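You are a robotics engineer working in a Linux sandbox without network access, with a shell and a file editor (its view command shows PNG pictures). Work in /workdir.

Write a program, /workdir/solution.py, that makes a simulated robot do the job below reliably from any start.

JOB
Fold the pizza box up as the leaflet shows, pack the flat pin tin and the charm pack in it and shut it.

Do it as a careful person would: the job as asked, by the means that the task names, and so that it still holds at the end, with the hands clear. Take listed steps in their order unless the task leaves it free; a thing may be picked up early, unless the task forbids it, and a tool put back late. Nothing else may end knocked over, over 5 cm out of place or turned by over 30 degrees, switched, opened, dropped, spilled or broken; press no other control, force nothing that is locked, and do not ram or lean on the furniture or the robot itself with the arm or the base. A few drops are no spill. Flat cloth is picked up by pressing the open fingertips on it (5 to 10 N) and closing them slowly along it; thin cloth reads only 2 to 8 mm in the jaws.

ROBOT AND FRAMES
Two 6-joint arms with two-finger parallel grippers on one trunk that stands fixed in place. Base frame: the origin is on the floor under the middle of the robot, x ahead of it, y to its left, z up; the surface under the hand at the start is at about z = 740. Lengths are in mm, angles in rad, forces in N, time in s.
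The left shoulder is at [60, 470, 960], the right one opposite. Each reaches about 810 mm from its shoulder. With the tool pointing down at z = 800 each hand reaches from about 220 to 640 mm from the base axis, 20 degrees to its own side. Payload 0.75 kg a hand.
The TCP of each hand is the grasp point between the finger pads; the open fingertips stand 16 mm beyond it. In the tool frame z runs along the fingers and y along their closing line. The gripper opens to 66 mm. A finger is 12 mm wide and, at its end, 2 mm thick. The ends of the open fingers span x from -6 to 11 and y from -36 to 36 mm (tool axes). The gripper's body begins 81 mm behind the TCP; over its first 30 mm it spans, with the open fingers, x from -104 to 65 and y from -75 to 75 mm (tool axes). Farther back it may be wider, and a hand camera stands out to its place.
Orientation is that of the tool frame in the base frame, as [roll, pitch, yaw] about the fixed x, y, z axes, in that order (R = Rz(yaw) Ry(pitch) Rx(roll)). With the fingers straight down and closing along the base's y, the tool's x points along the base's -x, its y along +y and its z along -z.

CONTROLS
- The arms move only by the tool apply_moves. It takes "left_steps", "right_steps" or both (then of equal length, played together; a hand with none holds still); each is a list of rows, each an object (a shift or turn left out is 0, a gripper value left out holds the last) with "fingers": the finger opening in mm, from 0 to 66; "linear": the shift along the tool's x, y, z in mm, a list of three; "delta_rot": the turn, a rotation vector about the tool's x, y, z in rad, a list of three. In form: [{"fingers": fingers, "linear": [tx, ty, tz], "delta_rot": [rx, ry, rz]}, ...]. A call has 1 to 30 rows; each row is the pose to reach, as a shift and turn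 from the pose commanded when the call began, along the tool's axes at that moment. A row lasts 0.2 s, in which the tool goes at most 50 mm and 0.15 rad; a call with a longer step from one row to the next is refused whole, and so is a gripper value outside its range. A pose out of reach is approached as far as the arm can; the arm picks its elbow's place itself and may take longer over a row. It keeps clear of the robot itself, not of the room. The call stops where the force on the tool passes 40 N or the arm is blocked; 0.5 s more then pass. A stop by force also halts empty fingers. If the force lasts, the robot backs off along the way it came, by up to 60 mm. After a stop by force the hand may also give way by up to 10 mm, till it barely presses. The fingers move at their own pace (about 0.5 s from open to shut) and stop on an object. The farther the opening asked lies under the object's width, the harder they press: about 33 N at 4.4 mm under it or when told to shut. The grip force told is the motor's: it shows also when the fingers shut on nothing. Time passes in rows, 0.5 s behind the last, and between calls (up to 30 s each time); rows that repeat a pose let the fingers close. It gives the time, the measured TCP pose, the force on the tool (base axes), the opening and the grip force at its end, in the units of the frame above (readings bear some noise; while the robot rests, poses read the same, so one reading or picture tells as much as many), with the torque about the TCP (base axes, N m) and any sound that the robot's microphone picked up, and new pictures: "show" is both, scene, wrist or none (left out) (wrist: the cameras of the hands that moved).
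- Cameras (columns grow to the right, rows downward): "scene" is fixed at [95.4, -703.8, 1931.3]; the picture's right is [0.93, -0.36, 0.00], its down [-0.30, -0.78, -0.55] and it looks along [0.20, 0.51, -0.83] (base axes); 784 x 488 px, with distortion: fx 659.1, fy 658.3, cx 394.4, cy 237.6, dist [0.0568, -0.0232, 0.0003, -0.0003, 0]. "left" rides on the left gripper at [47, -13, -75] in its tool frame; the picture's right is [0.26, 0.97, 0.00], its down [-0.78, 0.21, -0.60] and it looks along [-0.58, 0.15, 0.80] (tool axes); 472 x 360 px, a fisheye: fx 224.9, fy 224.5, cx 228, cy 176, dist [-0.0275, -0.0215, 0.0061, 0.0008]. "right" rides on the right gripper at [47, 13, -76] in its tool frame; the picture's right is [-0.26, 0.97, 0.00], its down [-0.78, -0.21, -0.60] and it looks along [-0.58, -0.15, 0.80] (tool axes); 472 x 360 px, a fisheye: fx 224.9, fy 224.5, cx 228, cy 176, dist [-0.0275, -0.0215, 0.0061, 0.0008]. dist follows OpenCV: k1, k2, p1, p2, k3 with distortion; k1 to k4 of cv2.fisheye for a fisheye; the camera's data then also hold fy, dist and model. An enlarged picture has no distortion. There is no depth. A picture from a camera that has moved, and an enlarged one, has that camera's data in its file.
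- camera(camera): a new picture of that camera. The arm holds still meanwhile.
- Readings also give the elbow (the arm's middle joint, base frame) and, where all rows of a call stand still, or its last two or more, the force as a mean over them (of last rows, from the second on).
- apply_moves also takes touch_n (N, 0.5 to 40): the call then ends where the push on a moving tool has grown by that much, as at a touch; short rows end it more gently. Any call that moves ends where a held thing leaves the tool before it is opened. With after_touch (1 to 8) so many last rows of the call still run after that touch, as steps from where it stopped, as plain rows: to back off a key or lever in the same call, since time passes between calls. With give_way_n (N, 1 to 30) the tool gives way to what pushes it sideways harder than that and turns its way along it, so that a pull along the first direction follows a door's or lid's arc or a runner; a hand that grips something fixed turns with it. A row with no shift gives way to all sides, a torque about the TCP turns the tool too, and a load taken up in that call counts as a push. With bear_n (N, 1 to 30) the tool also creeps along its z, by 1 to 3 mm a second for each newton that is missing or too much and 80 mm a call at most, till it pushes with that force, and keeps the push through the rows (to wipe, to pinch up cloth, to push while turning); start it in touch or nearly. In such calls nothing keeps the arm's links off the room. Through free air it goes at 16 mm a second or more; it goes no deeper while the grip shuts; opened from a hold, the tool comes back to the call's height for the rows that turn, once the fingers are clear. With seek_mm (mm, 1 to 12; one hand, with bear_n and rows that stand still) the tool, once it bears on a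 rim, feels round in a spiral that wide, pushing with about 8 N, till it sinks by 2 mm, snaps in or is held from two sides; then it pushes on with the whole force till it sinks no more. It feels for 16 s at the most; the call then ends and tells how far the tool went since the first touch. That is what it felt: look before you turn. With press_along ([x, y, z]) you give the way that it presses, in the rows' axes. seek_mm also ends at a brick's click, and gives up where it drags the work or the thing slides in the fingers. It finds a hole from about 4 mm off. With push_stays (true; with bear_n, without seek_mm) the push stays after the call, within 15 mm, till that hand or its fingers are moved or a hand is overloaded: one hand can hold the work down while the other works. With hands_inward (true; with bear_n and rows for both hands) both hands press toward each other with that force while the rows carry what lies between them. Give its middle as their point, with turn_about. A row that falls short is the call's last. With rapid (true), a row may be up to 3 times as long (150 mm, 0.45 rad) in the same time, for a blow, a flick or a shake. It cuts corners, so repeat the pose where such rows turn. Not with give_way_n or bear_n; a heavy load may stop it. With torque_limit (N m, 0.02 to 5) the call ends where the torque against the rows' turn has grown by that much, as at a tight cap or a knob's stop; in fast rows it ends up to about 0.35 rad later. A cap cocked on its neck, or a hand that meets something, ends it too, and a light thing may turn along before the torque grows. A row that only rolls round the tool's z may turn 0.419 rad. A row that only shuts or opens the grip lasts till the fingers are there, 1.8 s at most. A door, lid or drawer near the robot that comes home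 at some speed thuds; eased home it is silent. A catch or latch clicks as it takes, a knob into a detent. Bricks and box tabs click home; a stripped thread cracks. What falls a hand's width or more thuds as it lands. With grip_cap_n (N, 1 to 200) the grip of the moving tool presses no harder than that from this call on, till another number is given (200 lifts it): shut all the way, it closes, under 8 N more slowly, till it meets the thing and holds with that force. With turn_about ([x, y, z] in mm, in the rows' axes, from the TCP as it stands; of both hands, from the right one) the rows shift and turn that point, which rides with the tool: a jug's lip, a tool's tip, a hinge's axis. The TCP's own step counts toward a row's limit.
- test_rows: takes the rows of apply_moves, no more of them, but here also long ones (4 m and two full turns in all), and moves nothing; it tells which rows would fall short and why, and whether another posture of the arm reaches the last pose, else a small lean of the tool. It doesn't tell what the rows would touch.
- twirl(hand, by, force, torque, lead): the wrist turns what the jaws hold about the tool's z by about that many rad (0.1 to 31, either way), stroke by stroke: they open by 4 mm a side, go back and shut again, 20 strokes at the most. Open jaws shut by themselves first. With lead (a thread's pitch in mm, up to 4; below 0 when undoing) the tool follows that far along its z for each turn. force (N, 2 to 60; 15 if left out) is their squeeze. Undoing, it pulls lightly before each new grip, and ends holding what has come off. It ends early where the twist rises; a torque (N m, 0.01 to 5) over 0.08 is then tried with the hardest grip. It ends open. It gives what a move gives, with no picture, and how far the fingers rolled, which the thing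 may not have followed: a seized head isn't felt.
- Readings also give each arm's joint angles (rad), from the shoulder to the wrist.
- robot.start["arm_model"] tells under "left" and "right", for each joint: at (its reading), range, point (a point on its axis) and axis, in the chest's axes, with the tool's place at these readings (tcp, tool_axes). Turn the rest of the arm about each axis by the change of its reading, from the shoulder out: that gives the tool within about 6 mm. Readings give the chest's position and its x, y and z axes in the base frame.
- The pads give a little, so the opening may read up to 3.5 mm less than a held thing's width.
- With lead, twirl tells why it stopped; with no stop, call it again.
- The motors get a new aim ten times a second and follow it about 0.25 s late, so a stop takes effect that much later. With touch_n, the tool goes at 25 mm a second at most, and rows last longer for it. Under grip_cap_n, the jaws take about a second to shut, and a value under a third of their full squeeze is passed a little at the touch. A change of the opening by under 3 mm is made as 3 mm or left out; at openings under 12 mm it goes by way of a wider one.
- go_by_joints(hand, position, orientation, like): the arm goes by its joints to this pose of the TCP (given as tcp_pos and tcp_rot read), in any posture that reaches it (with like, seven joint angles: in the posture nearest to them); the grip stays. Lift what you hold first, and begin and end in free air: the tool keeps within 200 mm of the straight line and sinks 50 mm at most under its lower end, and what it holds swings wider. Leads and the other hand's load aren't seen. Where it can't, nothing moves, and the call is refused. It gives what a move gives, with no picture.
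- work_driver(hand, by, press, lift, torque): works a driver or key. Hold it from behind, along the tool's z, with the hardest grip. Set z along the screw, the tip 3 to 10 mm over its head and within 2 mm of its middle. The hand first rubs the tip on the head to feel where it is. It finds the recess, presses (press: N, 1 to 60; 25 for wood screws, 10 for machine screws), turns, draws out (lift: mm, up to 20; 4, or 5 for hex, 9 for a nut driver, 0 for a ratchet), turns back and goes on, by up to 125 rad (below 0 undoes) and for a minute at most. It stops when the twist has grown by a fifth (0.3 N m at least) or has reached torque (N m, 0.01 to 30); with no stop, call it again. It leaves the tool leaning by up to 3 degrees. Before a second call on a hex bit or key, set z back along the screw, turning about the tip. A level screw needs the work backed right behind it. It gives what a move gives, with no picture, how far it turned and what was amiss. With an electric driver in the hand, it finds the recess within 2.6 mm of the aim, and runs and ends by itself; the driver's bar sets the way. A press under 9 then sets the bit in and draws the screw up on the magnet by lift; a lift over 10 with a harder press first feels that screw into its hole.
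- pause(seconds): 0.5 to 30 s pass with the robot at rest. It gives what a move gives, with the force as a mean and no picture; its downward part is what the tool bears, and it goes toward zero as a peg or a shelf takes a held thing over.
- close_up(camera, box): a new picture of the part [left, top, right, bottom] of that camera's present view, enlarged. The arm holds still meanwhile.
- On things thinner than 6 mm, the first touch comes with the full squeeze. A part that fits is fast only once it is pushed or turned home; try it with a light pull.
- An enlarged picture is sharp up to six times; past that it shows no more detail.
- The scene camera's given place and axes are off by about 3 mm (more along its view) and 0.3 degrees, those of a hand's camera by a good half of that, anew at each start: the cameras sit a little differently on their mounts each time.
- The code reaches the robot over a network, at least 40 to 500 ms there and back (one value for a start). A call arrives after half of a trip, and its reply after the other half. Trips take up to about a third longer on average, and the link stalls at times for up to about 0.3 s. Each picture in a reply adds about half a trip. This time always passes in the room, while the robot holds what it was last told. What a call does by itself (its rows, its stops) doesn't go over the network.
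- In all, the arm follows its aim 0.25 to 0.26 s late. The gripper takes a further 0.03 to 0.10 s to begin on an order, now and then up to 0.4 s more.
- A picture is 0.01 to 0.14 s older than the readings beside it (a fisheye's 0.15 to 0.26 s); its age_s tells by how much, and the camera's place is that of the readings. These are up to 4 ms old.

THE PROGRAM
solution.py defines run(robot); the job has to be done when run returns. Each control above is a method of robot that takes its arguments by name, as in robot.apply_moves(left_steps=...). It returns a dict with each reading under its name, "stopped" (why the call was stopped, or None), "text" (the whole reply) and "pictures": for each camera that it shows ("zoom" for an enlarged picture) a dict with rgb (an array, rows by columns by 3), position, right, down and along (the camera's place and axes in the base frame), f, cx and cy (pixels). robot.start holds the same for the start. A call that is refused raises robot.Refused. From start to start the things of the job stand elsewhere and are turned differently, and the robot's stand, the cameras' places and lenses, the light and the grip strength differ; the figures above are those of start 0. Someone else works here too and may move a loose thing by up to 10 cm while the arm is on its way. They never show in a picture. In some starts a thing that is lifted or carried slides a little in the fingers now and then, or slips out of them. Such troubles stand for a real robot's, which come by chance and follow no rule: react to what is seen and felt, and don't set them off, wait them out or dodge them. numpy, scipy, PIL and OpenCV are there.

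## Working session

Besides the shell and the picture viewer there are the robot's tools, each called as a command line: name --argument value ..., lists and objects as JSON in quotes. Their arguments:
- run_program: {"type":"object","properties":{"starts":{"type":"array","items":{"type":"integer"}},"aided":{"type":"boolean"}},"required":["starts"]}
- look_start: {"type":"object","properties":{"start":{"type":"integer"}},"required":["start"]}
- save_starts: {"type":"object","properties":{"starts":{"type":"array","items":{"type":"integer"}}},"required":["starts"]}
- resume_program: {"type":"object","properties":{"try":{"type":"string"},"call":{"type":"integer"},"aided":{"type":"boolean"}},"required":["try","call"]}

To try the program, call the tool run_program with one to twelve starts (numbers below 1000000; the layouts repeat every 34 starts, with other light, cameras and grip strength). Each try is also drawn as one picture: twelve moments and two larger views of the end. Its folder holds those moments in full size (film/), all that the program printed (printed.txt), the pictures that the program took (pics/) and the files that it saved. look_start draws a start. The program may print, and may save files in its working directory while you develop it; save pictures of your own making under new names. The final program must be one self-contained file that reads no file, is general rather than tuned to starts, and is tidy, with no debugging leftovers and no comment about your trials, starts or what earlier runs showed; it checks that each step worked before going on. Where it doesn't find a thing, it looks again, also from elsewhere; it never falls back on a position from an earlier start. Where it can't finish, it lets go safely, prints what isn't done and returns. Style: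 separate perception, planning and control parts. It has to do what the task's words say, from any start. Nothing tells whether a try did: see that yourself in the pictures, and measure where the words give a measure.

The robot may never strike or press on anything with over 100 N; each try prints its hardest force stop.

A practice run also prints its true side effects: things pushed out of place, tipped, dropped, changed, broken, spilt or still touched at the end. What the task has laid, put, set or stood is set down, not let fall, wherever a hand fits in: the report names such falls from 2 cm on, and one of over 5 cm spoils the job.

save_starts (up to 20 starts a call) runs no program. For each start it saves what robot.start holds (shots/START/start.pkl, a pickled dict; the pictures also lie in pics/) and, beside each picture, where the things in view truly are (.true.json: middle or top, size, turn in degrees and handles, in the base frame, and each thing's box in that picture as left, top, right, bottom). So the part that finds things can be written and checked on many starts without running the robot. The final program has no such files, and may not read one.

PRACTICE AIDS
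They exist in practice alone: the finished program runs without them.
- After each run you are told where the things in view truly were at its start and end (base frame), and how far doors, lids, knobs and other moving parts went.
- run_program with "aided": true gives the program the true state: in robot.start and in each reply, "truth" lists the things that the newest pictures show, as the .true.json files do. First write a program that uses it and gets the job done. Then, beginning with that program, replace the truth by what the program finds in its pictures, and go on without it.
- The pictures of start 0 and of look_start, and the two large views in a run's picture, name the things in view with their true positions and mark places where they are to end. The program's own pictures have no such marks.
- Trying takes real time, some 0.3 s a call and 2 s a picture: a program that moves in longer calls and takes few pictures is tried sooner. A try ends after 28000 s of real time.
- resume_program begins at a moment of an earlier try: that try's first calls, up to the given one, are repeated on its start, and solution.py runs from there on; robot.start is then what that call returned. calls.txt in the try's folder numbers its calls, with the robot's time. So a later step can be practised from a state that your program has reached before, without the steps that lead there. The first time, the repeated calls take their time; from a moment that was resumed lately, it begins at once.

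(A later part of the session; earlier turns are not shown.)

```bash
cd /workdir && ls && cat mk.sh st.py && wc -l src/*.py dev/*.py && cat src/a_geom.py
```

```text
__pycache__
cam.py
dev
m0.png
mk.sh
model0.py
mont.py
pics
runs
shots
solution.py
src
st.py
start0
#!/bin/sh
cd /workdir; cat src/a_geom.py src/b_see.py src/c_ctl.py dev/dbg.py "$@" > solution.py; python3 -m py_compile solution.py
import sys,glob,base64,zlib,pickle
f=sorted(glob.glob(f'/workdir/runs/{sys.argv[1]}*/state_{sys.argv[2]}.pkl'))[0]; b=open(f,'rb').read()
open('/workdir/dev/state.py','w').write('STATE=%r\n'%base64.b64encode(zlib.compress(b)).decode()); print(f.split('/')[-2],'call',pickle.loads(b)['n'])
   154 src/a_geom.py
   311 src/b_see.py
   145 src/c_ctl.py
    92 dev/dbg.py
    17 dev/e1.py
    19 dev/e10.py
    17 dev/e11.py
     8 dev/e12.py
     4 dev/e13.py
    20 dev/e2.py
    21 dev/e3.py
    19 dev/e4.py
    21 dev/e5.py
    28 dev/e6.py
    22 dev/e7.py
    26 dev/e8.py
    21 dev/e9.py
    60 dev/f1.py
    20 dev/f2.py
    34 dev/fit1.py
    19 dev/fit2.py
    25 dev/kin.py
    62 dev/lib0.py
    93 dev/lib1.py
    17 dev/plot.py
    98 dev/see0.py
     1 dev/state.py
    15 dev/t1.py
    18 dev/t2.py
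    28 dev/t3.py
    20 dev/t4.py
    35 dev/t5.py
    16 dev/t6.py
    49 dev/t7.py
    15 dev/t8.py
  1570 total
"""Folds a pizza box from its flat blank, packs two things in it and shuts it.

The file has four parts: models (the arms and the box), perception, control and planning.
Lengths are in mm and forces in N; angles are in rad unless their name or use says degrees.
"""
import cv2
import numpy as np
from scipy.ndimage import gaussian_filter1d
from scipy.spatial.transform import Rotation

X, Y, Z = np.eye(3)
TABLE = 740.0
rad, deg, norm = np.radians, np.degrees, np.linalg.norm


# ======================================================================== models

def vec(*values):
    return np.array(values, float)


def unit(v):
    return np.asarray(v, float) / norm(v)


def turn(v):
    """The rotation matrix of a rotation vector."""
    return Rotation.from_rotvec(v).as_matrix()


def rotvec(R):
    return Rotation.from_matrix(R).as_rotvec()


def rot_y(a):
    c, s = np.cos(a), np.sin(a)
    return np.array([[c, 0, s], [0, 1, 0], [-s, 0, c]])


def rot_z(a):
    c, s = np.cos(a), np.sin(a)
    return np.array([[c, -s, 0], [s, c, 0], [0, 0, 1]])


def frame(z, y):
    """The tool orientation with the fingers along z and closing as nearly along y as may be."""
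    z = unit(z)
    y = unit(y - z * np.dot(y, z))
    return np.c_[np.cross(y, z), y, z]


def wrap(a):
    return (a + np.pi) % (2 * np.pi) - np.pi


class Chain:
    """The kinematics of one arm: waist, shoulder, elbow, forearm roll, wrist pitch, wrist roll."""
    LOW = vec(-3.05, -1.81, .035, -3.05, -1.83, -3.05)
    HIGH = vec(3.05, 1.22, 3.1, 3.05, 2.199, 3.05)
    UPPER, FORE, HAND = vec(59.55, 0, 300), 300., 199.8

    def __init__(self, name):
        left = name == 'left'
        self.shoulder = vec(60, 470 if left else -470, 960)
        self.mirror = vec(-1, 1, 1, -1, 1, -1) if left else np.ones(6)

    def forward(self, q):
        """The TCP, the tool's axes, and each joint's axis and a point on it."""
        R1 = rot_z(q[0])
        R2 = R1 @ rot_y(q[1])
        R3 = R2 @ rot_y(q[2])
        R4 = R3 @ rot_z(q[3])
        R5 = R4 @ rot_y(q[4])
        elbow = self.shoulder + R2 @ self.UPPER
        wrist = elbow + R3[:, 2] * self.FORE
        axes = np.array([Z, R1[:, 1], R2[:, 1], R3[:, 2], R4[:, 1], R5[:, 2]])
        points = np.array([self.shoulder, self.shoulder, elbow, wrist, wrist, wrist])
        return wrist + R5[:, 2] * self.HAND, R5 @ rot_z(q[5]), axes, points

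    def inverse(self, p, R, near=None):
        w = p - R[:, 2] * self.HAND - self.shoulder
        upper, offset = norm(self.UPPER), np.arctan2(self.UPPER[0], self.UPPER[2])
        bend = np.arccos(np.clip((w @ w - upper ** 2 - self.FORE ** 2) / (2 * upper * self.FORE), -1, 1))
        lean = np.arctan2(np.hypot(w[0], w[1]), w[2]) - np.arctan2(self.FORE * np.sin(bend),
                                                                   upper + self.FORE * np.cos(bend))
        arm = vec(np.arctan2(w[1], w[0]), lean - offset, bend + offset)
        M = (rot_z(arm[0]) @ rot_y(lean + bend)).T @ R
        a, b, c = np.arctan2(M[1, 2], M[0, 2]), np.arccos(np.clip(M[2, 2], -1, 1)), np.arctan2(M[2, 1], -M[2, 0])
        both = np.r_[arm, a, b, c], np.r_[arm, wrap(a + np.pi), -b, wrap(c + np.pi)]
        return both[0] if near is None else min(both, key=lambda q: np.abs(q - near).sum())

    def levers(self, q, point, direction):
        """The lever (m) about each joint of a force on a point that is given in the tool frame."""
        p, R, axes, points = self.forward(q)
        return np.einsum('ij,ij->i', np.cross(p + R @ point - points, direction), axes) / 1000

    def weight_levers(self, q):
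        return self.levers(q, vec(10, 0, -110), -Z)


def mirrored(half):
    return half + [(-x, y) for x, y in half[::-1]]


class Box:
    """The blank as a tree of stiff panels. Its frame lies under the middle of the base, y toward the front wall."""
    THICK = 3.
    # name: parent, a point of the crease, the direction away from it, the outline (clockwise; * for each side)
    PANELS = {
        'base': (None, None, None, mirrored([(91.5, 96.5), (91.5, -96.5)])),
        'side*': ('base', (91.5, 0), (1, 0), [(91.5, 93.5), (141, 93.5), (141, -93.5), (91.5, -93.5)]),
        'front ear*': ('side*', (0, 93.5), (0, 1), [(95, 153.7), (129.3, 153.7), (139, 133.6), (139, 93.5), (95, 93.5)]),
        'back ear*': ('side*', (0, -93.5), (0, -1),
                      [(95, -93.5), (139, -93.5), (139, -130.7), (128, -149.8), (95, -149.8)]),
        'front wall': ('base', (0, 96.5), (0, 1), mirrored([(93.4, 145.5), (93.4, 96.5)])),
        'wall top': ('front wall', (0, 145.5), (0, 1), mirrored([(88.9, 152.5), (88.9, 145.5)])),
        'inner wall': ('wall top', (0, 152.5), (0, 1), mirrored([(86.3, 200.1), (88.6, 152.5)])),
        'back wall': ('base', (0, -96.5), (0, -1), mirrored([(92, -96.5), (92, -146)])),
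        'lid': ('back wall', (0, -146), (0, -1), mirrored([(87.3, -146), (87.3, -328.7)])),
        'wing*': ('lid', (87.3, 0), (1, 0), [(87.3, -152.7), (95.3, -152.7), (108.5, -164.2), (119, -180.7),
                                             (128, -198.8), (128, -307), (87.3, -322.5)]),
        'flap': ('lid', (0, -328.7), (0, -1), mirrored([(81.6, -328.7), (70.4, -369.2)])),
    }

    def __init__(self):
        self.parent, self.pivot, self.out, self.outline = {}, {}, {}, {}
        for key, (parent, pivot, out, outline) in self.PANELS.items():
            for s in (-1, 1) if '*' in key else (1,):
                mark = '+' if s > 0 else '-'
                name = key.replace('*', mark)
                self.outline[name] = (np.array(outline) * (s, 1))[::s]
                if parent:
                    self.parent[name] = parent.replace('*', mark)
                    self.pivot[name] = vec(s * pivot[0], pivot[1], self.THICK / 2)
                    self.out[name] = vec(s * out[0], out[1], 0)
        self.names = list(self.outline)

    def poses(self, angles):
        """For each panel (R, t), which take its points from the flat blank to where these folds put them."""
        poses = {'base': (np.eye(3), np.zeros(3))}
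        for name, parent in self.parent.items():
            R, t = poses[parent]
            fold = turn(np.cross(self.out[name], Z) * angles.get(name, 0.))
            poses[name] = R @ fold, t + R @ (self.pivot[name] - fold @ self.pivot[name])
        return poses

    def carries(self, name, panel):
        """Whether the crease of the first panel moves the second."""
        while panel != 'base' and panel != name:
            panel = self.parent[panel]
        return panel == name


BOX = Box()
```

```bash
cd /workdir && cat src/b_see.py
```

```text
# ======================================================================== perception

class View:
    """A picture with its lens, its log brightness and a mask that leaves out the dark arms."""

    def __init__(self, picture):
        self.data = picture
        self.rgb = np.asarray(picture['rgb'])
        self.position = np.array(picture['position'], float)
        self.axes = np.c_[picture['right'], picture['down'], picture['along']].astype(float)
        rgb = self.rgb.astype(np.float32)
        self.light = np.log(rgb + 10) @ np.float32([.25, .35, .4])
        dark = (cv2.GaussianBlur(rgb[..., 0], (0, 0), 1) < 70).astype(np.uint8)
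        dark = cv2.morphologyEx(dark, cv2.MORPH_OPEN, np.ones((5, 5), np.uint8))
        self.clear = (1 - cv2.dilate(dark, np.ones((9, 9), np.uint8))).astype(np.float32)

    def pixels(self, d):
        """Where points that are given in the camera's axes show in the picture."""
        c, (x, y, z) = self.data, np.moveaxis(d, -1, 0)
        k = c.get('dist')
        if c.get('model') == 'fisheye':
            r = np.maximum(np.hypot(x, y), 1e-9)
            a = np.arctan2(r, z)
            s = a * np.polyval([k[3], k[2], k[1], k[0], 1], np.minimum(a * a, 2.5)) / r
            u, v = x * s, y * s
        else:
            u, v = x / np.maximum(z, 1), y / np.maximum(z, 1)
            if c.get('model') == 'radial':
                r2 = np.minimum(u * u + v * v, 1)
                s = np.polyval([k[4], k[1], k[0], 1], r2)
                u, v = (u * s + 2 * k[2] * u * v + k[3] * (r2 + 2 * u * u),
                        v * s + 2 * k[3] * u * v + k[2] * (r2 + 2 * v * v))
        return np.stack([c['cx'] + c['f'] * u, c['cy'] + c.get('fy', c['f']) * v], -1)

    def project(self, points, pose=None):
        position, axes = pose or (self.position, self.axes)
        return self.pixels((points - position) @ axes)


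def sample(image, uv):
    uv = np.asarray(uv, np.float32)
    return cv2.remap(image, uv[..., 0], uv[..., 1], cv2.INTER_LINEAR, borderValue=0)


def peaks(score, offsets):
    """The place and height of the highest point in each row of scores; no height where it lies at an end."""
    k = score[:, 1:-1].argmax(1) + 1
    before, top, after = (score[np.arange(len(score)), k + i] for i in (-1, 0, 1))
    shift = np.clip((after - before) / (2 * np.maximum(2 * top - before - after, 1e-9)), -1, 1)
    return offsets[k] + shift * (offsets[1] - offsets[0]), top * (top >= before) * (top >= after)


class Marks:
    """Points along the box's rims, creases and slots. Each has two borders, a and b, and a direction."""
    RIMS = {
        'side*': [[(141, 92), (141, -92)]],
        'front ear*': [[(97, 153.7), (129.3, 153.7), (139, 133.6), (139, 96)]],
        'back ear*': [[(139, -96), (139, -130.7), (128, -149.8), (104, -149.8)]],
        'inner wall': [[(0, 200.1), (31, 200.1)], [(35, 202.7), (65, 202.7)], [(69, 200.1), (86.3, 200.1), (88.3, 157)]],
        'wing*': [[(100, -156.8), (108.5, -164.2), (119, -180.7), (128, -198.8), (128, -307), (89, -321.9)]],
        'flap': [[(81, -331), (70.4, -369.2), (0, -369.2)]],
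    }
    LINES = [
        ('base', (91.5, 88), (91.5, -90), 4), ('base', (0, -96.5), (88, -96.5), 4), ('base', (0, 97), (28, 97), 4),
        ('base', (34, 90.3), (67.5, 90.3), 4.3), ('back wall', (0, -146), (85, -146), 4),
        ('lid', (87.3, -156), (87.3, -320), 4), ('lid', (0, -328.7), (78, -328.7), 4),
        ('side*', (98, 94), (137, 94), 4), ('side*', (98, -94), (137, -94), 4),
        ('front wall', (94.2, 100), (94.2, 143), 1.6), ('back wall', (93.5, -100), (93.5, -143), 3),
    ]

    def __init__(self, step=5.):
        rows = []
        for s in (1, -1):
            def add(panel, p, q, width):
                p, q = vec(*p, BOX.THICK), vec(*q, BOX.THICK)
                along, count = unit(q - p), max(1, round(norm(q - p) / step))
                across = np.cross(Z, along)
                for i in range(count):
                    m = p + (q - p) * (i + .5) / count
                    a, b = (m - across * width / 2, m + across * width / 2) if width else (m, m - Z * BOX.THICK)
                    index = BOX.names.index(panel.replace('*', '+' if s > 0 else '-'))
                    rows.append((np.array([a, b, along, across]) * (s, 1, 1), index, not width))
            for panel, lines in self.RIMS.items():
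                for line in lines:
                    for p, q in zip(line, line[1:]):
                        add(panel, p, q, 0)
            for line in self.LINES:
                add(*line)
        self.flat, self.panel, self.rim = (np.array(c) for c in zip(*rows))

    def place(self, angles):
        """Both borders and the directions along and across, for these folds, in the box's frame."""
        poses = BOX.poses(angles)
        R, t = (np.array([poses[n][i] for n in BOX.names])[self.panel] for i in (0, 1))
        a, b, along, across = np.einsum('nij,nkj->kni', R, self.flat)
        return a + t, b + t, along, across


MARKS = Marks()


class Fit:
    """Finds the place of a camera in the box's frame from the box's lines in its picture.

    A change of the camera's place is a shift and a turn about the camera: six numbers.
    """

    def __init__(self, view, pose, covariance, angles):
        self.view, self.pose, self.angles = view, pose, angles
        self.start, self.prior = pose, np.linalg.inv(covariance)
        self.quality, self.count, self.information = 0., 0, np.zeros((6, 6))

    def change(self):
        return np.r_[self.pose[0] - self.start[0], rotvec(self.pose[1] @ self.start[1].T)]

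    def move(self, step):
        self.pose = self.pose[0] + step[:3], turn(step[3:]) @ self.pose[1]

    def measure(self, span):
        """For each mark: how well it fits at each offset across its line, and its offset for each change."""
        view, (a, b, along, across) = self.view, MARKS.place(self.angles)
        uv = view.project(a, self.pose)
        tangent = view.project(a + along, self.pose) - uv
        scale = norm(tangent, axis=1)
        normal = tangent[:, ::-1] * (1, -1) / scale[:, None]

        def offset(points):
            return ((view.project(points, self.pose) - uv) * normal).sum(1)
        normal *= np.sign(offset(a + across))[:, None]
        width = np.maximum(offset(b), 0)
        offsets = np.arange(-span - 8, span + 8.1, .5)
        light, clear = 0, (((a - self.pose[0]) @ self.pose[1][:, 2] > 20) & (scale > .25))[:, None]
        for k in range(-2, 3):
            grid = (uv + tangent * k)[:, None] + normal[:, None] * offsets[:, None]
            light, clear = light + sample(view.light, grid) / 5, clear * sample(view.clear, grid)
        slope = 2 * gaussian_filter1d(light, 1.6, axis=1, order=1)
        slope = np.tanh((slope - gaussian_filter1d(slope, 8, axis=1)) / .04) * clear
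        apart = np.where(MARKS.rim & (width == 0), 0, np.clip(width, 2, 8))
        rows, columns = np.mgrid[:len(a), 16:len(offsets) - 16]
        first, second = (sample(np.float32(slope), np.dstack([columns + (width + k * apart)[:, None], rows]))
                         for k in (-1, 1))
        score = np.where(apart[:, None] > 0, .7 * (second - first), first) * np.minimum(scale, 1)[:, None]
        gradient = np.stack([offset(a + e * .1) * 10 for e in (X, Y, Z)], 1)
        jacobian = -np.c_[gradient, np.cross(a - self.pose[0], gradient)]
        seen = clear[:, len(offsets) // 2] > .5 if span < 5 else np.abs(score).max(1) > 0
        return offsets[16:-16], score[seen], jacobian[seen]

    def search(self, span, rng):
        """Draws changes, keeps the best and draws again round them."""
        offsets, score, J = self.measure(span)
        if len(J) < 20:
            return
        score, rows, done = np.maximum(score, 0) ** 1.5, np.arange(len(J)), self.change()
        mean, spread = np.zeros(6), np.linalg.inv(self.prior + J.T @ J / len(J) * 12 / span ** 2)
        for i in range(10):
            draws = mean + rng.standard_normal((600 if i else 5000, 6)) @ np.linalg.cholesky(spread).T
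            draws[0] = mean
            blur = np.sqrt(np.mean(np.einsum('ij,jk,ik->i', J, spread, J)))
            soft = gaussian_filter1d(score, np.clip(blur / 2, .5, 4), axis=1)
            soft[:, [0, -1]] = 0
            where = np.clip(np.rint((draws @ J.T + span) * 2), 0, len(offsets) - 1).astype(int)
            merit = soft[rows, where].sum(1) - .2 * np.einsum('ij,jk,ik->i', draws + done, self.prior, draws + done)
            best = draws[np.argsort(-merit)[:25]]
            mean = best.mean(0) if i else best[0]
            spread = .8 * (best - mean).T @ (best - mean) / len(best) + .2 * spread
        self.move(mean)

    def refine(self):
        offsets, score, J = self.measure(3)
        if len(J) < 20:
            return
        miss, height = peaks(score, offsets)
        weight = .25 * height * (height > .08) / (1 + (miss / .8) ** 2)
        self.information = J.T @ (J * weight[:, None])
        self.move(np.linalg.solve(self.information + self.prior, J.T @ (weight * miss) - self.prior @ self.change()))
        self.count, self.quality = len(J), np.mean((height > .08) & (np.abs(miss) < 1))

    def run(self, spans):
        rng = np.random.default_rng(0)
        for span in spans:
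            self.search(span, rng)
        for _ in range(6):
            self.refine()
        return self


class World:
    """A Kalman filter for the box's place and for how each hand truly stands against its readings.

    An arm's numbers: six joint offsets, three for bending under weight, a shift and a tilt of its foot, and a shift
    and a turn of its camera on the mount. The box's numbers: x, y and its turn about z.
    """
    ARM_SPREAD = np.r_[rad([1, .6, .6, 2.7, 2.3, 3.8, .5, 1.5, 3]), 7, 5, 5, rad([.3, .3]), 1.6, 1.6, 1.7, rad([.17] * 3)]
    PICTURE_SPREAD = np.r_[.4, .4, .4, rad([.1, .1, .1])]
    MOUNTS = {'right': (vec(48, 12.5, -75.8), np.array([[-.256, .9667, 0], [-.7757, -.2054, -.5967], [-.5768, -.1528, .8025]]).T),
              'left': (vec(48, -12.5, -75.8), np.array([[.256, .9667, 0], [-.7757, .2054, -.5967], [-.5768, .1528, .8025]]).T)}
    PARTS = {'left': slice(0, 20), 'right': slice(20, 40), 'box': slice(40, 43)}

    def __init__(self):
        self.chains = {name: Chain(name) for name in self.MOUNTS}
        self.x = np.zeros(43)
        self.P = np.diag(np.r_[self.ARM_SPREAD, self.ARM_SPREAD, 100, 100, 1] ** 2)
        self.angles = {}
        for name, chain in self.chains.items():
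            self.x[self.PARTS[name].start + 6] = rad(.4)
            for y in (0, chain.shoulder[1] / 2):
                q = chain.inverse(vec(400, y, 800), frame(-Z, Y))
                H = self.slopes(lambda x: self.tool(name, q, x))[:3]
                self.update(H, np.eye(3) / 7 ** 2, chain.forward(q)[0] - self.tool(name, q)[0])

    def update(self, H, information, miss):
        gain = self.P @ H.T @ np.linalg.solve(information @ H @ self.P @ H.T + np.eye(len(H)), information)
        self.x = self.x + gain @ miss
        self.P = self.P - gain @ H @ self.P
        self.P = (self.P + self.P.T) / 2

    def slopes(self, pose_of):
        """How a pose shifts and turns with each number of the filter."""
        p, R = pose_of(self.x)
        moved = [pose_of(self.x + e) for e in np.eye(len(self.x)) * 1e-5]
        return np.array([np.r_[a - p, rotvec(A @ R.T)] for a, A in moved]).T / 1e-5

    def joint_errors(self, name, q, e):
        levers = self.chains[name].weight_levers(q)
        return e[:6] + vec(0, e[6], e[7], 0, e[8], 0) * levers

    def tool(self, name, q, x=None):
        """The true pose of a tool at these joint readings."""
        e, chain = (self.x if x is None else x)[self.PARTS[name]], self.chains[name]
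        p, R = chain.forward(q + self.joint_errors(name, q, e))[:2]
        tilt = turn(np.r_[e[12:14], 0])
        return chain.shoulder + e[9:12] + tilt @ (p - chain.shoulder), tilt @ R

    def readings(self, name, p, R, near=None):
        """The joint readings at which a tool truly has this pose."""
        e, chain = self.x[self.PARTS[name]], self.chains[name]
        tilt = turn(np.r_[e[12:14], 0])
        q = chain.inverse(chain.shoulder + (p - chain.shoulder - e[9:12]) @ tilt, tilt.T @ R, near)
        return q - self.joint_errors(name, q, e)

    def box(self, x=None):
        e = (self.x if x is None else x)[self.PARTS['box']]
        return vec(e[0], e[1], TABLE), rot_z(e[2])

    def camera(self, name, q, x=None):
        """The true pose of a hand's camera."""
        e, (p, R) = (self.x if x is None else x)[self.PARTS[name]], self.tool(name, q, x)
        place, axes = self.MOUNTS[name]
        return p + R @ (place + e[14:17]), R @ turn(e[17:20]) @ axes

    def camera_in_box(self, name, q, x=None):
        (p, R), (o, B) = self.camera(name, q, x), self.box(x)
        return (p - o) @ B, B.T @ R

    def set_box(self, place, spread):
        part = self.PARTS['box']
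        self.x[part], self.P[part], self.P[:, part] = place, 0, 0
        self.loosen_box(*spread)

    def loosen_box(self, shift, degrees):
        part = self.PARTS['box']
        self.P[part, part] += np.diag([shift, shift, rad(degrees)]) ** 2

    def feel(self, name, q, point, height):
        """Learns from a point of the tool that rests at a known height."""
        def place(x=None):
            p, R = self.tool(name, q, x)
            return p + R @ point, R
        miss = height - place()[0][2:]
        if abs(miss[0]) < 4:
            self.update(self.slopes(place)[2:3], np.eye(1) / .25 ** 2, miss)

    def see_fingers(self, name, view, opening):
        """Finds the camera's shift on its mount from the outlines of the open fingers."""
        far = 1 if name == 'left' else -1
        lines = [(s, a, b) for s in (1, -1) for a, b in (((2.5, 0, 15.6), (7.5, 0, 15.6)), ((10.5, 4.25, 11), (14.9, 12.7, -10)))]
        lines.append((far, (-.9, 0, 10), (-9.5, 0, -30)))
        points = np.array([np.linspace(a, b, 8) * (1, s, 1) + Y * s * opening / 2 for s, a, b in lines])
        along = np.repeat([unit(p[-1] - p[0]) for p in points], 8, 0)
        points, (place, axes), shift = points.reshape(-1, 3), self.MOUNTS[name], np.zeros(3)
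        grey = view.rgb.astype(np.float32).mean(2)
        for span, tolerance in ((9, 4), (7, 1.5), (4, .5), (2.5, .5)):
            uv = view.project(points, (place + shift, axes))
            normal = (view.project(points + along * .1, (place + shift, axes)) - uv)[:, ::-1] * (1, -1)
            normal /= norm(normal, axis=1)[:, None]
            offsets = np.arange(-span, span + .1, .25)
            profile = sample(grey, uv[:, None] + normal[:, None] * offsets[:, None])
            miss, height = peaks(np.abs(gaussian_filter1d(profile, 3, axis=1, order=1)), offsets)
            J = np.stack([((view.project(points, (place + shift + e * .1, axes)) - uv) * normal).sum(1) * 10
                          for e in (X, Y, Z)], 1)
            weight = (height > 2) / (1 + (miss / tolerance) ** 2)
            shift += np.linalg.solve(J.T @ (J * weight[:, None]) + np.eye(3) * .1, J.T @ (weight * miss) - shift * .1)
        if weight.mean() > .6:
            H = np.eye(len(self.x))[self.PARTS[name]][14:17]
            self.update(H, np.eye(3) / .5 ** 2, shift - H @ self.x)
        return weight.mean() > .6

    def see_box(self, name, q, view, spans=(12, 4), least=.55):
        """Fits the box to a hand's picture and, if it fits, learns from it. Gives the fit."""
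        H = self.slopes(lambda x: self.camera_in_box(name, q, x))
        noise = np.diag(self.PICTURE_SPREAD ** 2)
        covariance = H @ self.P @ H.T + noise
        fit = Fit(view, self.camera_in_box(name, q), covariance * 1.5, self.angles).run(spans)
        fit.good = fit.quality > least and fit.count > 60
        if fit.good:
            own = fit.information + np.eye(6) * 1e-6
            change = np.linalg.solve(own, (own + fit.prior) @ fit.change())
            self.update(H, np.linalg.inv(np.linalg.inv(own) + noise), change)
        return fit
```

```bash
cd /workdir && cat src/c_ctl.py dev/dbg.py
```

```text
# ======================================================================== control

class Step:
    """A place for the working point of a hand to go to. What is left out stays as it is."""

    def __init__(self, at=None, R=None, push=None, fingers=None, point=None, pace=40., wait=0):
        self.at, self.R, self.push, self.fingers, self.point = at, R, push, fingers, point
        self.pace, self.wait = pace, wait


class Arm:
    """Leads a point of one hand along true places, and aims past them by what sag, friction and a push take away."""
    SAG = vec(0, -2.3, -.1, 0, .3, 0), vec(0, 57.8, 21.9, 108, 55, -148)
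    FRICTION = vec(2.7, 5, 6.1, 2.7, 5, 3.8), vec(.2, .585, .5, .23, .1, .06)
    STIFFNESS = vec(250, 260, 500, 55, 100, 30)
    LEAST, MOST = Chain.LOW + vec(.1, .1, .7, .1, .1, .1), Chain.HIGH - .08

    def __init__(self, name, world, reply):
        self.name, self.world, self.chain = name, world, world.chains[name]
        self.point, self.push, self.fingers = vec(5, 0, 15.6), np.zeros(3), 66.
        self.way, self.trim = np.zeros(6), np.zeros((2, 6))
        self.read(reply)
        self.command, self.goal = self.reading, self.q

    def read(self, reply):
        name = self.name
        if name + '_tcp_pos' in reply:
            self.reading = vec(*reply[name + '_tcp_pos']), Rotation.from_euler('xyz', reply[name + '_tcp_rot']).as_matrix()
            self.q = self.chain.inverse(*self.reading, np.delete(reply[name + '_joint angles'], 2) * self.chain.mirror)
            self.force, self.opening = vec(*reply[name + '_wrist_force']), reply[name + '_opening']

    def pose(self, q=None):
        """The true place of the working point and the tool's true axes."""
        p, R = self.world.tool(self.name, self.q if q is None else q)
        return p + R @ self.point, R

    def aim(self):
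        return self.pose(self.goal)

    def joints(self, at, R):
        return self.world.readings(self.name, at - R @ self.point, R, self.goal)

    def reaches(self, steps):
        """Whether the arm gets through these steps with room to spare in all joints."""
        (at, R), point, q = self.aim(), self.point, self.goal
        for step in steps:
            at, R, point = (old if new is None else new for old, new in ((at, step.at), (R, step.R), (point, step.point)))
            q = self.world.readings(self.name, at - R @ point, R, q)
            if (q < self.LEAST).any() or (q > self.MOST).any():
                return False
        return True

    def play(self, q):
        """The middle and the half width of the band in which each joint comes to rest off its command."""
        bend = (self.SAG[1] * self.chain.levers(q, vec(10, 0, -110), -Z)
                - 1000 * self.chain.levers(q, self.point, self.push) / self.STIFFNESS)
        return (self.SAG[0] + bend) / 1000, (self.FRICTION[0] + self.FRICTION[1] * np.abs(bend)) / 1000

    def shares(self):
        return np.array([1 + self.way, 1 - self.way]) / 2

    def rows(self, steps):
        """The commanded poses and openings for these steps, one for each row."""
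        rows, last = [], self.command
        for step in steps:
            self.point = self.point if step.point is None else step.point
            (p0, R0), f0 = self.aim(), self.push
            p1, R1, f1 = (old if new is None else np.asarray(new, float)
                          for old, new in ((p0, step.at), (R0, step.R), (f0, step.push)))
            self.fingers = self.fingers if step.fingers is None else step.fingers
            swing = rotvec(R0.T @ R1)
            count = int(max(norm(p1 - p0) / step.pace, norm(swing) / min(.13, step.pace / 150), norm(f1 - f0) / 4)) + 1
            for share in np.arange(1, count + 1) / count:
                q = self.joints(p0 + (p1 - p0) * share, R0 @ turn(swing * share))
                self.way = np.clip(self.way + (q - self.goal) / .002, -1, 1)
                self.goal, self.push = q, f0 + (f1 - f0) * share
                middle, half = self.play(q)
                p, R = self.chain.forward(q - middle + self.way * half - (self.shares() * self.trim).sum(0))[:2]
                rest = rotvec(last[1].T @ R)
                parts = int(max(norm(p - last[0]) / 48, norm(rest) / .145)) + 1
                rows += [(last[0] + (p - last[0]) * k / parts, last[1] @ turn(rest * k / parts), self.fingers)
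                         for k in range(1, parts + 1)]
                last = p, R
            rows += [(*last, self.fingers)] * step.wait
        return rows

    def learn(self):
        """Notes, after a free move, by how much each joint missed on its present way."""
        self.trim = np.clip(self.trim + self.shares() * (self.q - self.goal), -.01, .01)

    def settle(self):
        """Takes the place where the hand has come to rest as its goal."""
        self.goal = self.q


class Rig:
    """The robot: plays steps with one hand or both and takes pictures."""

    def __init__(self, robot, world):
        self.robot, self.world, self.reply = robot, world, robot.start
        self.left, self.right = self.arms = [Arm(name, world, robot.start) for name in ('left', 'right')]

    def call(self, control, **arguments):
        self.reply = getattr(self.robot, control)(**arguments)
        for arm in self.arms:
            arm.read(self.reply)
        return self.reply

    def play(self, plans, free=False, **options):
        """Plays each arm's steps, all at once. Tells whether they ran to their end."""
        rows = {arm: arm.rows(steps) for arm, steps in plans.items()}
        length = max(map(len, rows.values()))
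        for first in range(0, length, 30):
            parts = {arm: (r + r[-1:] * length)[first:min(first + 30, length)] for arm, r in rows.items()}
            steps = {arm.name + '_steps': [dict(linear=((p - arm.command[0]) @ arm.command[1]).tolist(), fingers=float(f),
                                                delta_rot=rotvec(arm.command[1].T @ R).tolist()) for p, R, f in part]
                     for arm, part in parts.items()}
            reply = self.call('apply_moves', **steps, **options)
            stopped = reply['stopped'] or 'out of reach' in reply['text']
            for arm, part in parts.items():
                arm.command = arm.reading if stopped else part[-1][:2]
                if stopped:
                    arm.goal, arm.push, arm.way = arm.q, np.zeros(3), np.zeros(6)
            if stopped:
                return False
        for arm in plans if free else ():
            arm.learn()
        return True

    def move(self, arm, *steps, **options):
        return self.play({arm: steps}, **options)

    def sync(self, arm, lift=15):
        """Makes the commanded pose known again, by going to a pose just above the present one."""
        p, R = arm.reading[0] + lift * Z, arm.reading[1]
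        self.call('go_by_joints', hand=arm.name, position=p.tolist(), like=np.insert(arm.q * arm.chain.mirror, 2, 0).tolist(),
                  orientation=Rotation.from_matrix(R).as_euler('xyz').tolist())
        arm.command, arm.goal, arm.push = (p, R), arm.q, np.zeros(3)
        middle, half = arm.play(arm.q)
        arm.way = np.clip((arm.chain.inverse(p, R, arm.q) - arm.q + middle) / half, -1, 1)

    def picture(self, name):
        return View(self.call('camera', camera=name)['pictures'][name])


# ---- development helpers
import pickle, time
np.set_printoptions(precision=1, suppress=True, linewidth=170)
LOG=open('log.txt','w')
def log(*a): print(*a,file=LOG,flush=True)
TRUTH={}; LAST=['']; NCALL=[0]; SHOTS=[]; MOVES=[]
def note(r):
    for x in r.get('truth') or []: TRUTH[x['name'].replace('pizza box ','')]=x
def angles_now():
    t=TRUTH
    if 'pizza box' not in t: return ''
    return f"{t['pizza box']['centre']} {t['pizza box']['yaw']} {t['pizza box']['tilt']} "+' '.join(f"{k}={v['now']}" for k,v in t.items() if abs(v.get('now',0))>0.4)
_call=Rig.call
def call(self,control,**kw):
    r=_call(self,control,**kw); NCALL[0]+=1; note(r)
    extra=' | '.join(l for l in r['text'].split('\n') if not l.startswith(('clock','left_','right_','chest','left joints','right joints','stops so far')))
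    if r.get('stopped') or (extra and control not in ('camera','close_up')): log(f'  !#{NCALL[0]}',(r.get('stopped') or extra)[:150])
    if control in ('camera','close_up') and r.get('truth') and angles_now()!=LAST[0]: LAST[0]=angles_now(); log(f'  #{NCALL[0]} T',LAST[0])
    return r
Rig.call=call
_play=Rig.play
def play(self,plans,tag='',**kw):
    free=kw.pop('free',False); ok=_play(self,plans,**kw); o,B=self.world.box()
    for a in plans if tag else ():
        MOVES.append(dict(n=NCALL[0],hand=a.name,free=free,q=a.q,goal=a.goal,way=a.way,cmd=a.chain.inverse(*a.command,a.q),push=a.push,F=a.force,point=a.point))
        p,R=a.pose(); p1,R1=a.aim()
        log(f"#{NCALL[0]} {a.name[0]} {tag} aim {(p1-o)@B} err {(p-p1)@B} rot {deg(rotvec(R@R1.T))} F {a.force} o {a.opening}")
    return ok
Rig.play=play
def zoom(rig,p,w=130):
    v=View(rig.robot.start['pictures']['scene']) if 'scene' in rig.robot.start.get('pictures',{}) else rig.picture('scene')
    u,v=v.project(np.array(p,float)); return rig.call('close_up',camera='scene',box=[int(u-w/2),int(v-w*.31),int(u+w/2),int(v+w*.31)])
def lean(toward,degrees,closing):
    return frame(unit(toward)*np.sin(rad(degrees))-Z*np.cos(rad(degrees)),closing)
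def look(rig,arm,spans=(10,4),learn=True):
    v=rig.picture(arm.name); w=rig.world; x,P=w.x.copy(),w.P.copy(); p0=arm.pose()[0]
    f=w.see_box(arm.name,arm.q,v,spans)
    SHOTS.append(dict(n=NCALL[0],hand=arm.name,pic=v.data,q=arm.q,x=x,P=P,truth=dict(TRUTH),opening=arm.opening))
    a=(arm.point-w.MOUNTS[arm.name][0]-w.x[w.PARTS[arm.name]][14:17])@w.MOUNTS[arm.name][1]
    log(f'   fit {f.quality:.2f} {f.count} {f.change()[:3]} {deg(f.change()[3:])} tip by picture',f.pose[0]+f.pose[1]@a)
    if not learn: w.x,w.P=x,P
    return f
def calibrate(rig):
    w=rig.world; o,B=w.box(); L,R=rig.arms
    for a in rig.arms: log('fingers',w.see_fingers(a.name,View(rig.robot.start['pictures'][a.name]),a.opening))
    for a in rig.arms: rig.sync(a)
    rig.play({L:[Step(vec(300,300,950),frame(-Z,Y))]},free=True)
    for a,s in ((R,-1),(L,1)):
        u=unit((o-a.chain.shoulder)*(1,1,0)); side=np.cross(Z,u)
        for i,(p,t,roll) in enumerate((((-60,s*60,130),15,0),((-40,s*110,70),30,s*.8),((-20,s*30,60),25,-s*.8))):
            rig.move(a,Step(o+p,lean(u,t,side)@rot_z(roll)),free=True); look(rig,a,(36,12,4) if i==0 else (16,6))
        if a is R: rig.move(a,Step(o+(-100,-260,160),lean(Y,10,-X)),free=True)
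def save(rig): pickle.dump(SHOTS,open('shots.pkl','wb')); pickle.dump(MOVES,open('moves.pkl','wb'))
def begin(robot):
    note(robot.start); w=World(); c=TRUTH['pizza box']['centre']; w.set_box(vec(c[0],c[1],0),(.5,.1)); return Rig(robot,w)
def keep(rig,name,extra=None):
    w=rig.world
    pickle.dump(dict(n=NCALL[0],world={k:v for k,v in vars(w).items() if k!='chains'},arms=[{k:v for k,v in vars(a).items() if k not in ('world','chain')} for a in rig.arms],truth=dict(TRUTH),extra=extra),open(f'state_{name}.pkl','wb')); log(f'== state {name} at call {NCALL[0]}'); save(rig)
def restore(robot):
    import base64,zlib
    d=pickle.loads(zlib.decompress(base64.b64decode(STATE))); w=World(); vars(w).update(d['world']); rig=Rig.__new__(Rig); rig.robot,rig.world,rig.reply=robot,w,robot.start
    rig.arms=[]
    for s in d['arms']:
        a=Arm.__new__(Arm); vars(a).update(s); a.world=w; a.chain=w.chains[a.name]; rig.arms.append(a)
    rig.left,rig.right=rig.arms; NCALL[0]=d['n']; TRUTH.update(d['truth']); rig.extra=d['extra']; return rig
def tname(n):
    s={'+':'left ','-':'right '}.get(n[-1],''); n=n.rstrip('+-')
    return s+{'wing':'lid wing','flap':'lid flap','base':'pizza box'}.get(n,n)
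FRESH={}
def true_state(things):
    ang={n:rad(TRUTH[tname(n)]['now']) for n in BOX.parent if tname(n) in TRUTH}
    poses=BOX.poses(ang); A=[];C=[]
    for n in BOX.names:
        if tname(n) in things:
            ol=BOX.outline[n]; c=np.r_[(ol.min(0)+ol.max(0))/2,1.5]; A.append((poses[n][0]@c+poses[n][1])[:2]); C.append(things[tname(n)]['centre'][:2])
    A=np.array(A); C=np.array(C,float); a=A-A.mean(0); c=C-C.mean(0)
    yaw=np.arctan2((a[:,0]*c[:,1]-a[:,1]*c[:,0]).sum(),(a*c).sum())
    return np.r_[C.mean(0)-rot_z(yaw)[:2,:2]@A.mean(0),yaw],ang
def sense(rig,*arms,zoom_at=None):
    w=rig.world
    r=rig.call('camera',camera='scene'); things={x['name'].replace('pizza box ',''):x for x in r['truth']}
    shots=[]
    for a in arms:
        r=rig.call('camera',camera=a.name); things.update({x['name'].replace('pizza box ',''):x for x in r['truth']}); shots.append((a,r['pictures'][a.name]))
    pose,ang=true_state(things)
    for a,pic in shots: SHOTS.append(dict(n=NCALL[0],hand=a.name,pic=pic,q=a.q,x=w.x.copy(),P=w.P.copy(),pose=pose,angles=ang,opening=a.opening,qs={b.name:b.q for b in rig.arms}))
    w.set_box(pose,(.4,.1)); w.angles=ang
def tipzoom(rig,arm,point,w=80):
    place,axes=World.MOUNTS[arm.name]; v=View.__new__(View); v.data=dict(model='fisheye',f=224.9,fy=224.5,cx=228,cy=176,dist=[-0.0275,-0.0215,0.0061,0.0008])
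    u,v=v.pixels((point-place)@axes); return rig.call('close_up',camera=arm.name,box=[int(u-w/2),int(v-w*.31),int(u+w/2),int(v+w*.31)])
```

```bash
cd /workdir && cat dev/f1.py dev/e13.py; cat dev/state.py | head -c 600
```

```text
def tip(side,opening,x=5.): return vec(x,side*opening/2,15.6)
class Crease:
    WIDTH={'side':49.5,'wing':40.7,'flap':40.5}
    def __init__(self,world,name,along):
        o,B=world.box(); out=BOX.out[name]; self.out=B@out; self.axis=np.cross(self.out,Z)
        self.origin=o+B@(BOX.pivot[name]*(1,1,0)+np.abs(np.cross(out,Z))*along); self.width=self.WIDTH[name.rstrip('+-')]
    def at(self,p): return self.origin+self.out*p[0]+Z*p[1]
    def face(self,a,r=None):
        r=self.width if r is None else r; a=rad(a)
        return vec(r*np.cos(a)+1.5*np.sin(a),1.5+r*np.sin(a)-1.5*np.cos(a))
    def tool(self,t,lean,flip):
        c=self.out*np.cos(rad(t))+Z*np.sin(rad(t)); z=self.out*np.sin(rad(t))-Z*np.cos(rad(t))
        return frame(z*np.cos(rad(lean))+self.axis*np.sin(rad(lean)),c*flip)
def stroke(cr,a0,a1,tmax=48):
    """(angle, inner tip, tilt, opening)"""
    E=cr.face(a0); d=min(66-(2.5 if a0<15 else 4)-E[0],42); I=vec(-d,3); s=E[1]+.4 if a0<15 else E[1]-2; out=[]; sliding=False; t=0
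    for a in np.linspace(a0,a1,int((a1-a0)/3)+2):
        v=cr.face(a)-I; sliding=sliding or a-t>56
        t=max(t,a-85) if sliding else deg(np.arctan2(v[1],v[0])-np.arcsin(s/norm(v)))
        if t>tmax and not sliding: break
        if t<=tmax: out.append((a,I,t,v@vec(np.cos(rad(t)),np.sin(rad(t)))))
        else:
            r=max(d*np.sin(rad(tmax)),20); J=I-vec(min(54-d,(a-85-tmax)*1.),0); v=cr.face(a,r)-J; out.append((a,J,deg(np.arctan2(v[1],v[0])),norm(v)))
    return out
def fold_pass(rig,arm,name,along,target):
    w=rig.world; cr=Crease(w,name,along); a0=max(deg(w.angles.get(name,0)),0); path=stroke(cr,a0,target if a0>2.5 else 33)
    N,side,excess,cap=(27,6,10,20) if a0<5 else (27,3,8,17) if a0<15 else (24,0,6,15)
    u=unit((cr.origin-arm.chain.shoulder)*(1,1,0)); sgn=np.sign(u@cr.axis); flip=1 if cr.tool(0,0,1)[:,0]@u<0 else -1
    for lean_ in range(0,50,5):
        x=5. if lean_==0 else 10.
        def step(I,t,g,**k): return Step(cr.at(I),cr.tool(t,sgn*lean_,flip),point=tip(-flip,g,x),**k)
        a,I,t,g=path[0]; wide=vec(0 if a0<15 else 4,0); top=cr.face(a0)[1]
        press=[step(I+wide+(0,top+25),t+8,66,fingers=66),step(I+wide+(0,7),t,66,pace=12),step(I+(0,5),t,66,pace=4),step(I,t,66,pace=4),Step(push=-(N-4)*Z)]
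        load=-N*Z-side*cr.out
        fold=[step(I,t,g,fingers=max(g-excess,0),push=load*np.clip((155-a)/20,0,1)) for a,I,t,g in path]; fold[0].wait=6
        rest=.6*(path[-1][0]-20); back=[p for p in path[::-2] if p[0]>=rest]
        a,I,t,g=back[-1]; off=vec(cr.face(rest-8)[0]+6-66,8)
        back=[step(I,t,g,fingers=min(g+2,66),push=-Z*8*np.clip((150-a)/20,0,1)) for a,I,t,g in back]
        back+=[step(I+(0,3),t,g,push=0*Z,pace=4),step(I+(0,3),t,66,fingers=66),step(off,min(t,8),66,pace=10),step(off+(0,55),10,66,pace=25)]
        if arm.reaches(press+fold+back): break
    log(f'-- {name} from {a0:.0f} to {path[-1][0]:.0f} d {-path[0][1][0]:.0f} tilt {path[-1][2]:.0f} g {path[-1][3]:.0f} lean {lean_}')
    ok=rig.move(arm,*press,tag='press'); w.feel(arm.name,arm.q,arm.point,TABLE+3)
    ok=ok and rig.move(arm,fold[0],grip_cap_n=cap) and rig.move(arm,*fold[1:],tag='fold'); log('  grasp',rig.reply[arm.name+'_grasp_force']); slipped=a0<15 and (not ok or rig.reply[arm.name+'_grasp_force']<5)
    rig.call('camera',camera=arm.name)
    if not ok: rig.sync(arm,3)
    if slipped: back=[Step(push=0*Z,fingers=min(66,arm.opening+4)),Step(arm.pose()[0]+20*Z,pace=5),Step(fingers=66,wait=1),back[-1]]
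    if not rig.move(arm,*back): rig.sync(arm,3); rig.move(arm,*back[-2:],tag='recover')
def drag(rig,arm,goal,N=15):
    w=rig.world; o,B=w.box(); spot=vec(0,-70,0); A=frame(-Z,X); A=A if A[:,0]@Y<0 else frame(-Z,-X)
    arm.point=vec(5,0,15.6); to=vec(*goal,TABLE)+spot
    rig.move(arm,Step(o+B@spot+50*Z,B@A,fingers=66),Step(o+B@spot+10*Z,pace=15),Step(o+B@spot+3*Z,pace=4),Step(push=-N*Z),tag='press')
    u=unit(to-o-B@spot)
    rig.move(arm,Step(push=-N*Z+N*.4*u),Step(to+3*Z,A,pace=12),tag='drag')
    rig.move(arm,Step(push=0*Z),Step(to+60*Z,pace=15),tag='up')
def fold(rig,arm,name,along,target,enough):
    for i in range(6):
        if deg(rig.world.angles.get(name,0))>enough: break
        o=rig.world.box()[0]
        if not 388<o[0]<425: drag(rig,arm,(405+(405-o[0])*.3,o[1])); sense(rig,arm)
        fold_pass(rig,arm,name,along,target); sense(rig,arm)
def run(robot):
    rig=restore(robot); L,R=rig.arms; w=rig.world
    for name in ('side+','side-'): fold(rig,R,name,-50,133,66)
    keep(rig,'sides')
STATE='eJztfHlcjW3XdvOMlLnBrkgyNVHIee4UzRMJkeZR425XipRUqJBsEUmRhFDKEDqvVCSKKGOGpFEUSULypVrxxL7v+3mf9/19/zz7j9tuX+Na11rnOtaxjusO49lzy4Kj7xPCUojl9GIZjonlDfRmeDiy+n5Yx4od4+Xv6RM008bBm+E009Pfg+lmx2DYBbFiRWwYTg7eXn5Mhr8Dk7WbFcvbtycrlt/LsX+X3SxDjkiWNqc9awtrCUvBkNNwWiTLVSCW15EZ5OP04xAuZw3Wtq39W7ljOTVZJiYmBt97P33/MeRgsuy3LVzBycFBnxF7MMqIhde93KR61MWHos8XtYk9LIOTX6EJp3SzqENFB7pP7A3E+XXDzlbMLqCMuu+fu/rZD090FHq857YdFbtxva/6NmcskJGcJGN7m9K2rG1+VSREVyzVXXJg5T2q033H4sYRJtQ8ZxmeUlcLyvr2mVkRE/jp/hIbQs+Evqb2zOcenm0hWrDJM9toYoYppT9s+0nhj45U+fDrfIFSolRSkFPS4xmWVOQ7M8vbJ9ypD3fWWX7KcqDk3ntUtO0JpdaPdBfMEGNRITUnToZ55
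```

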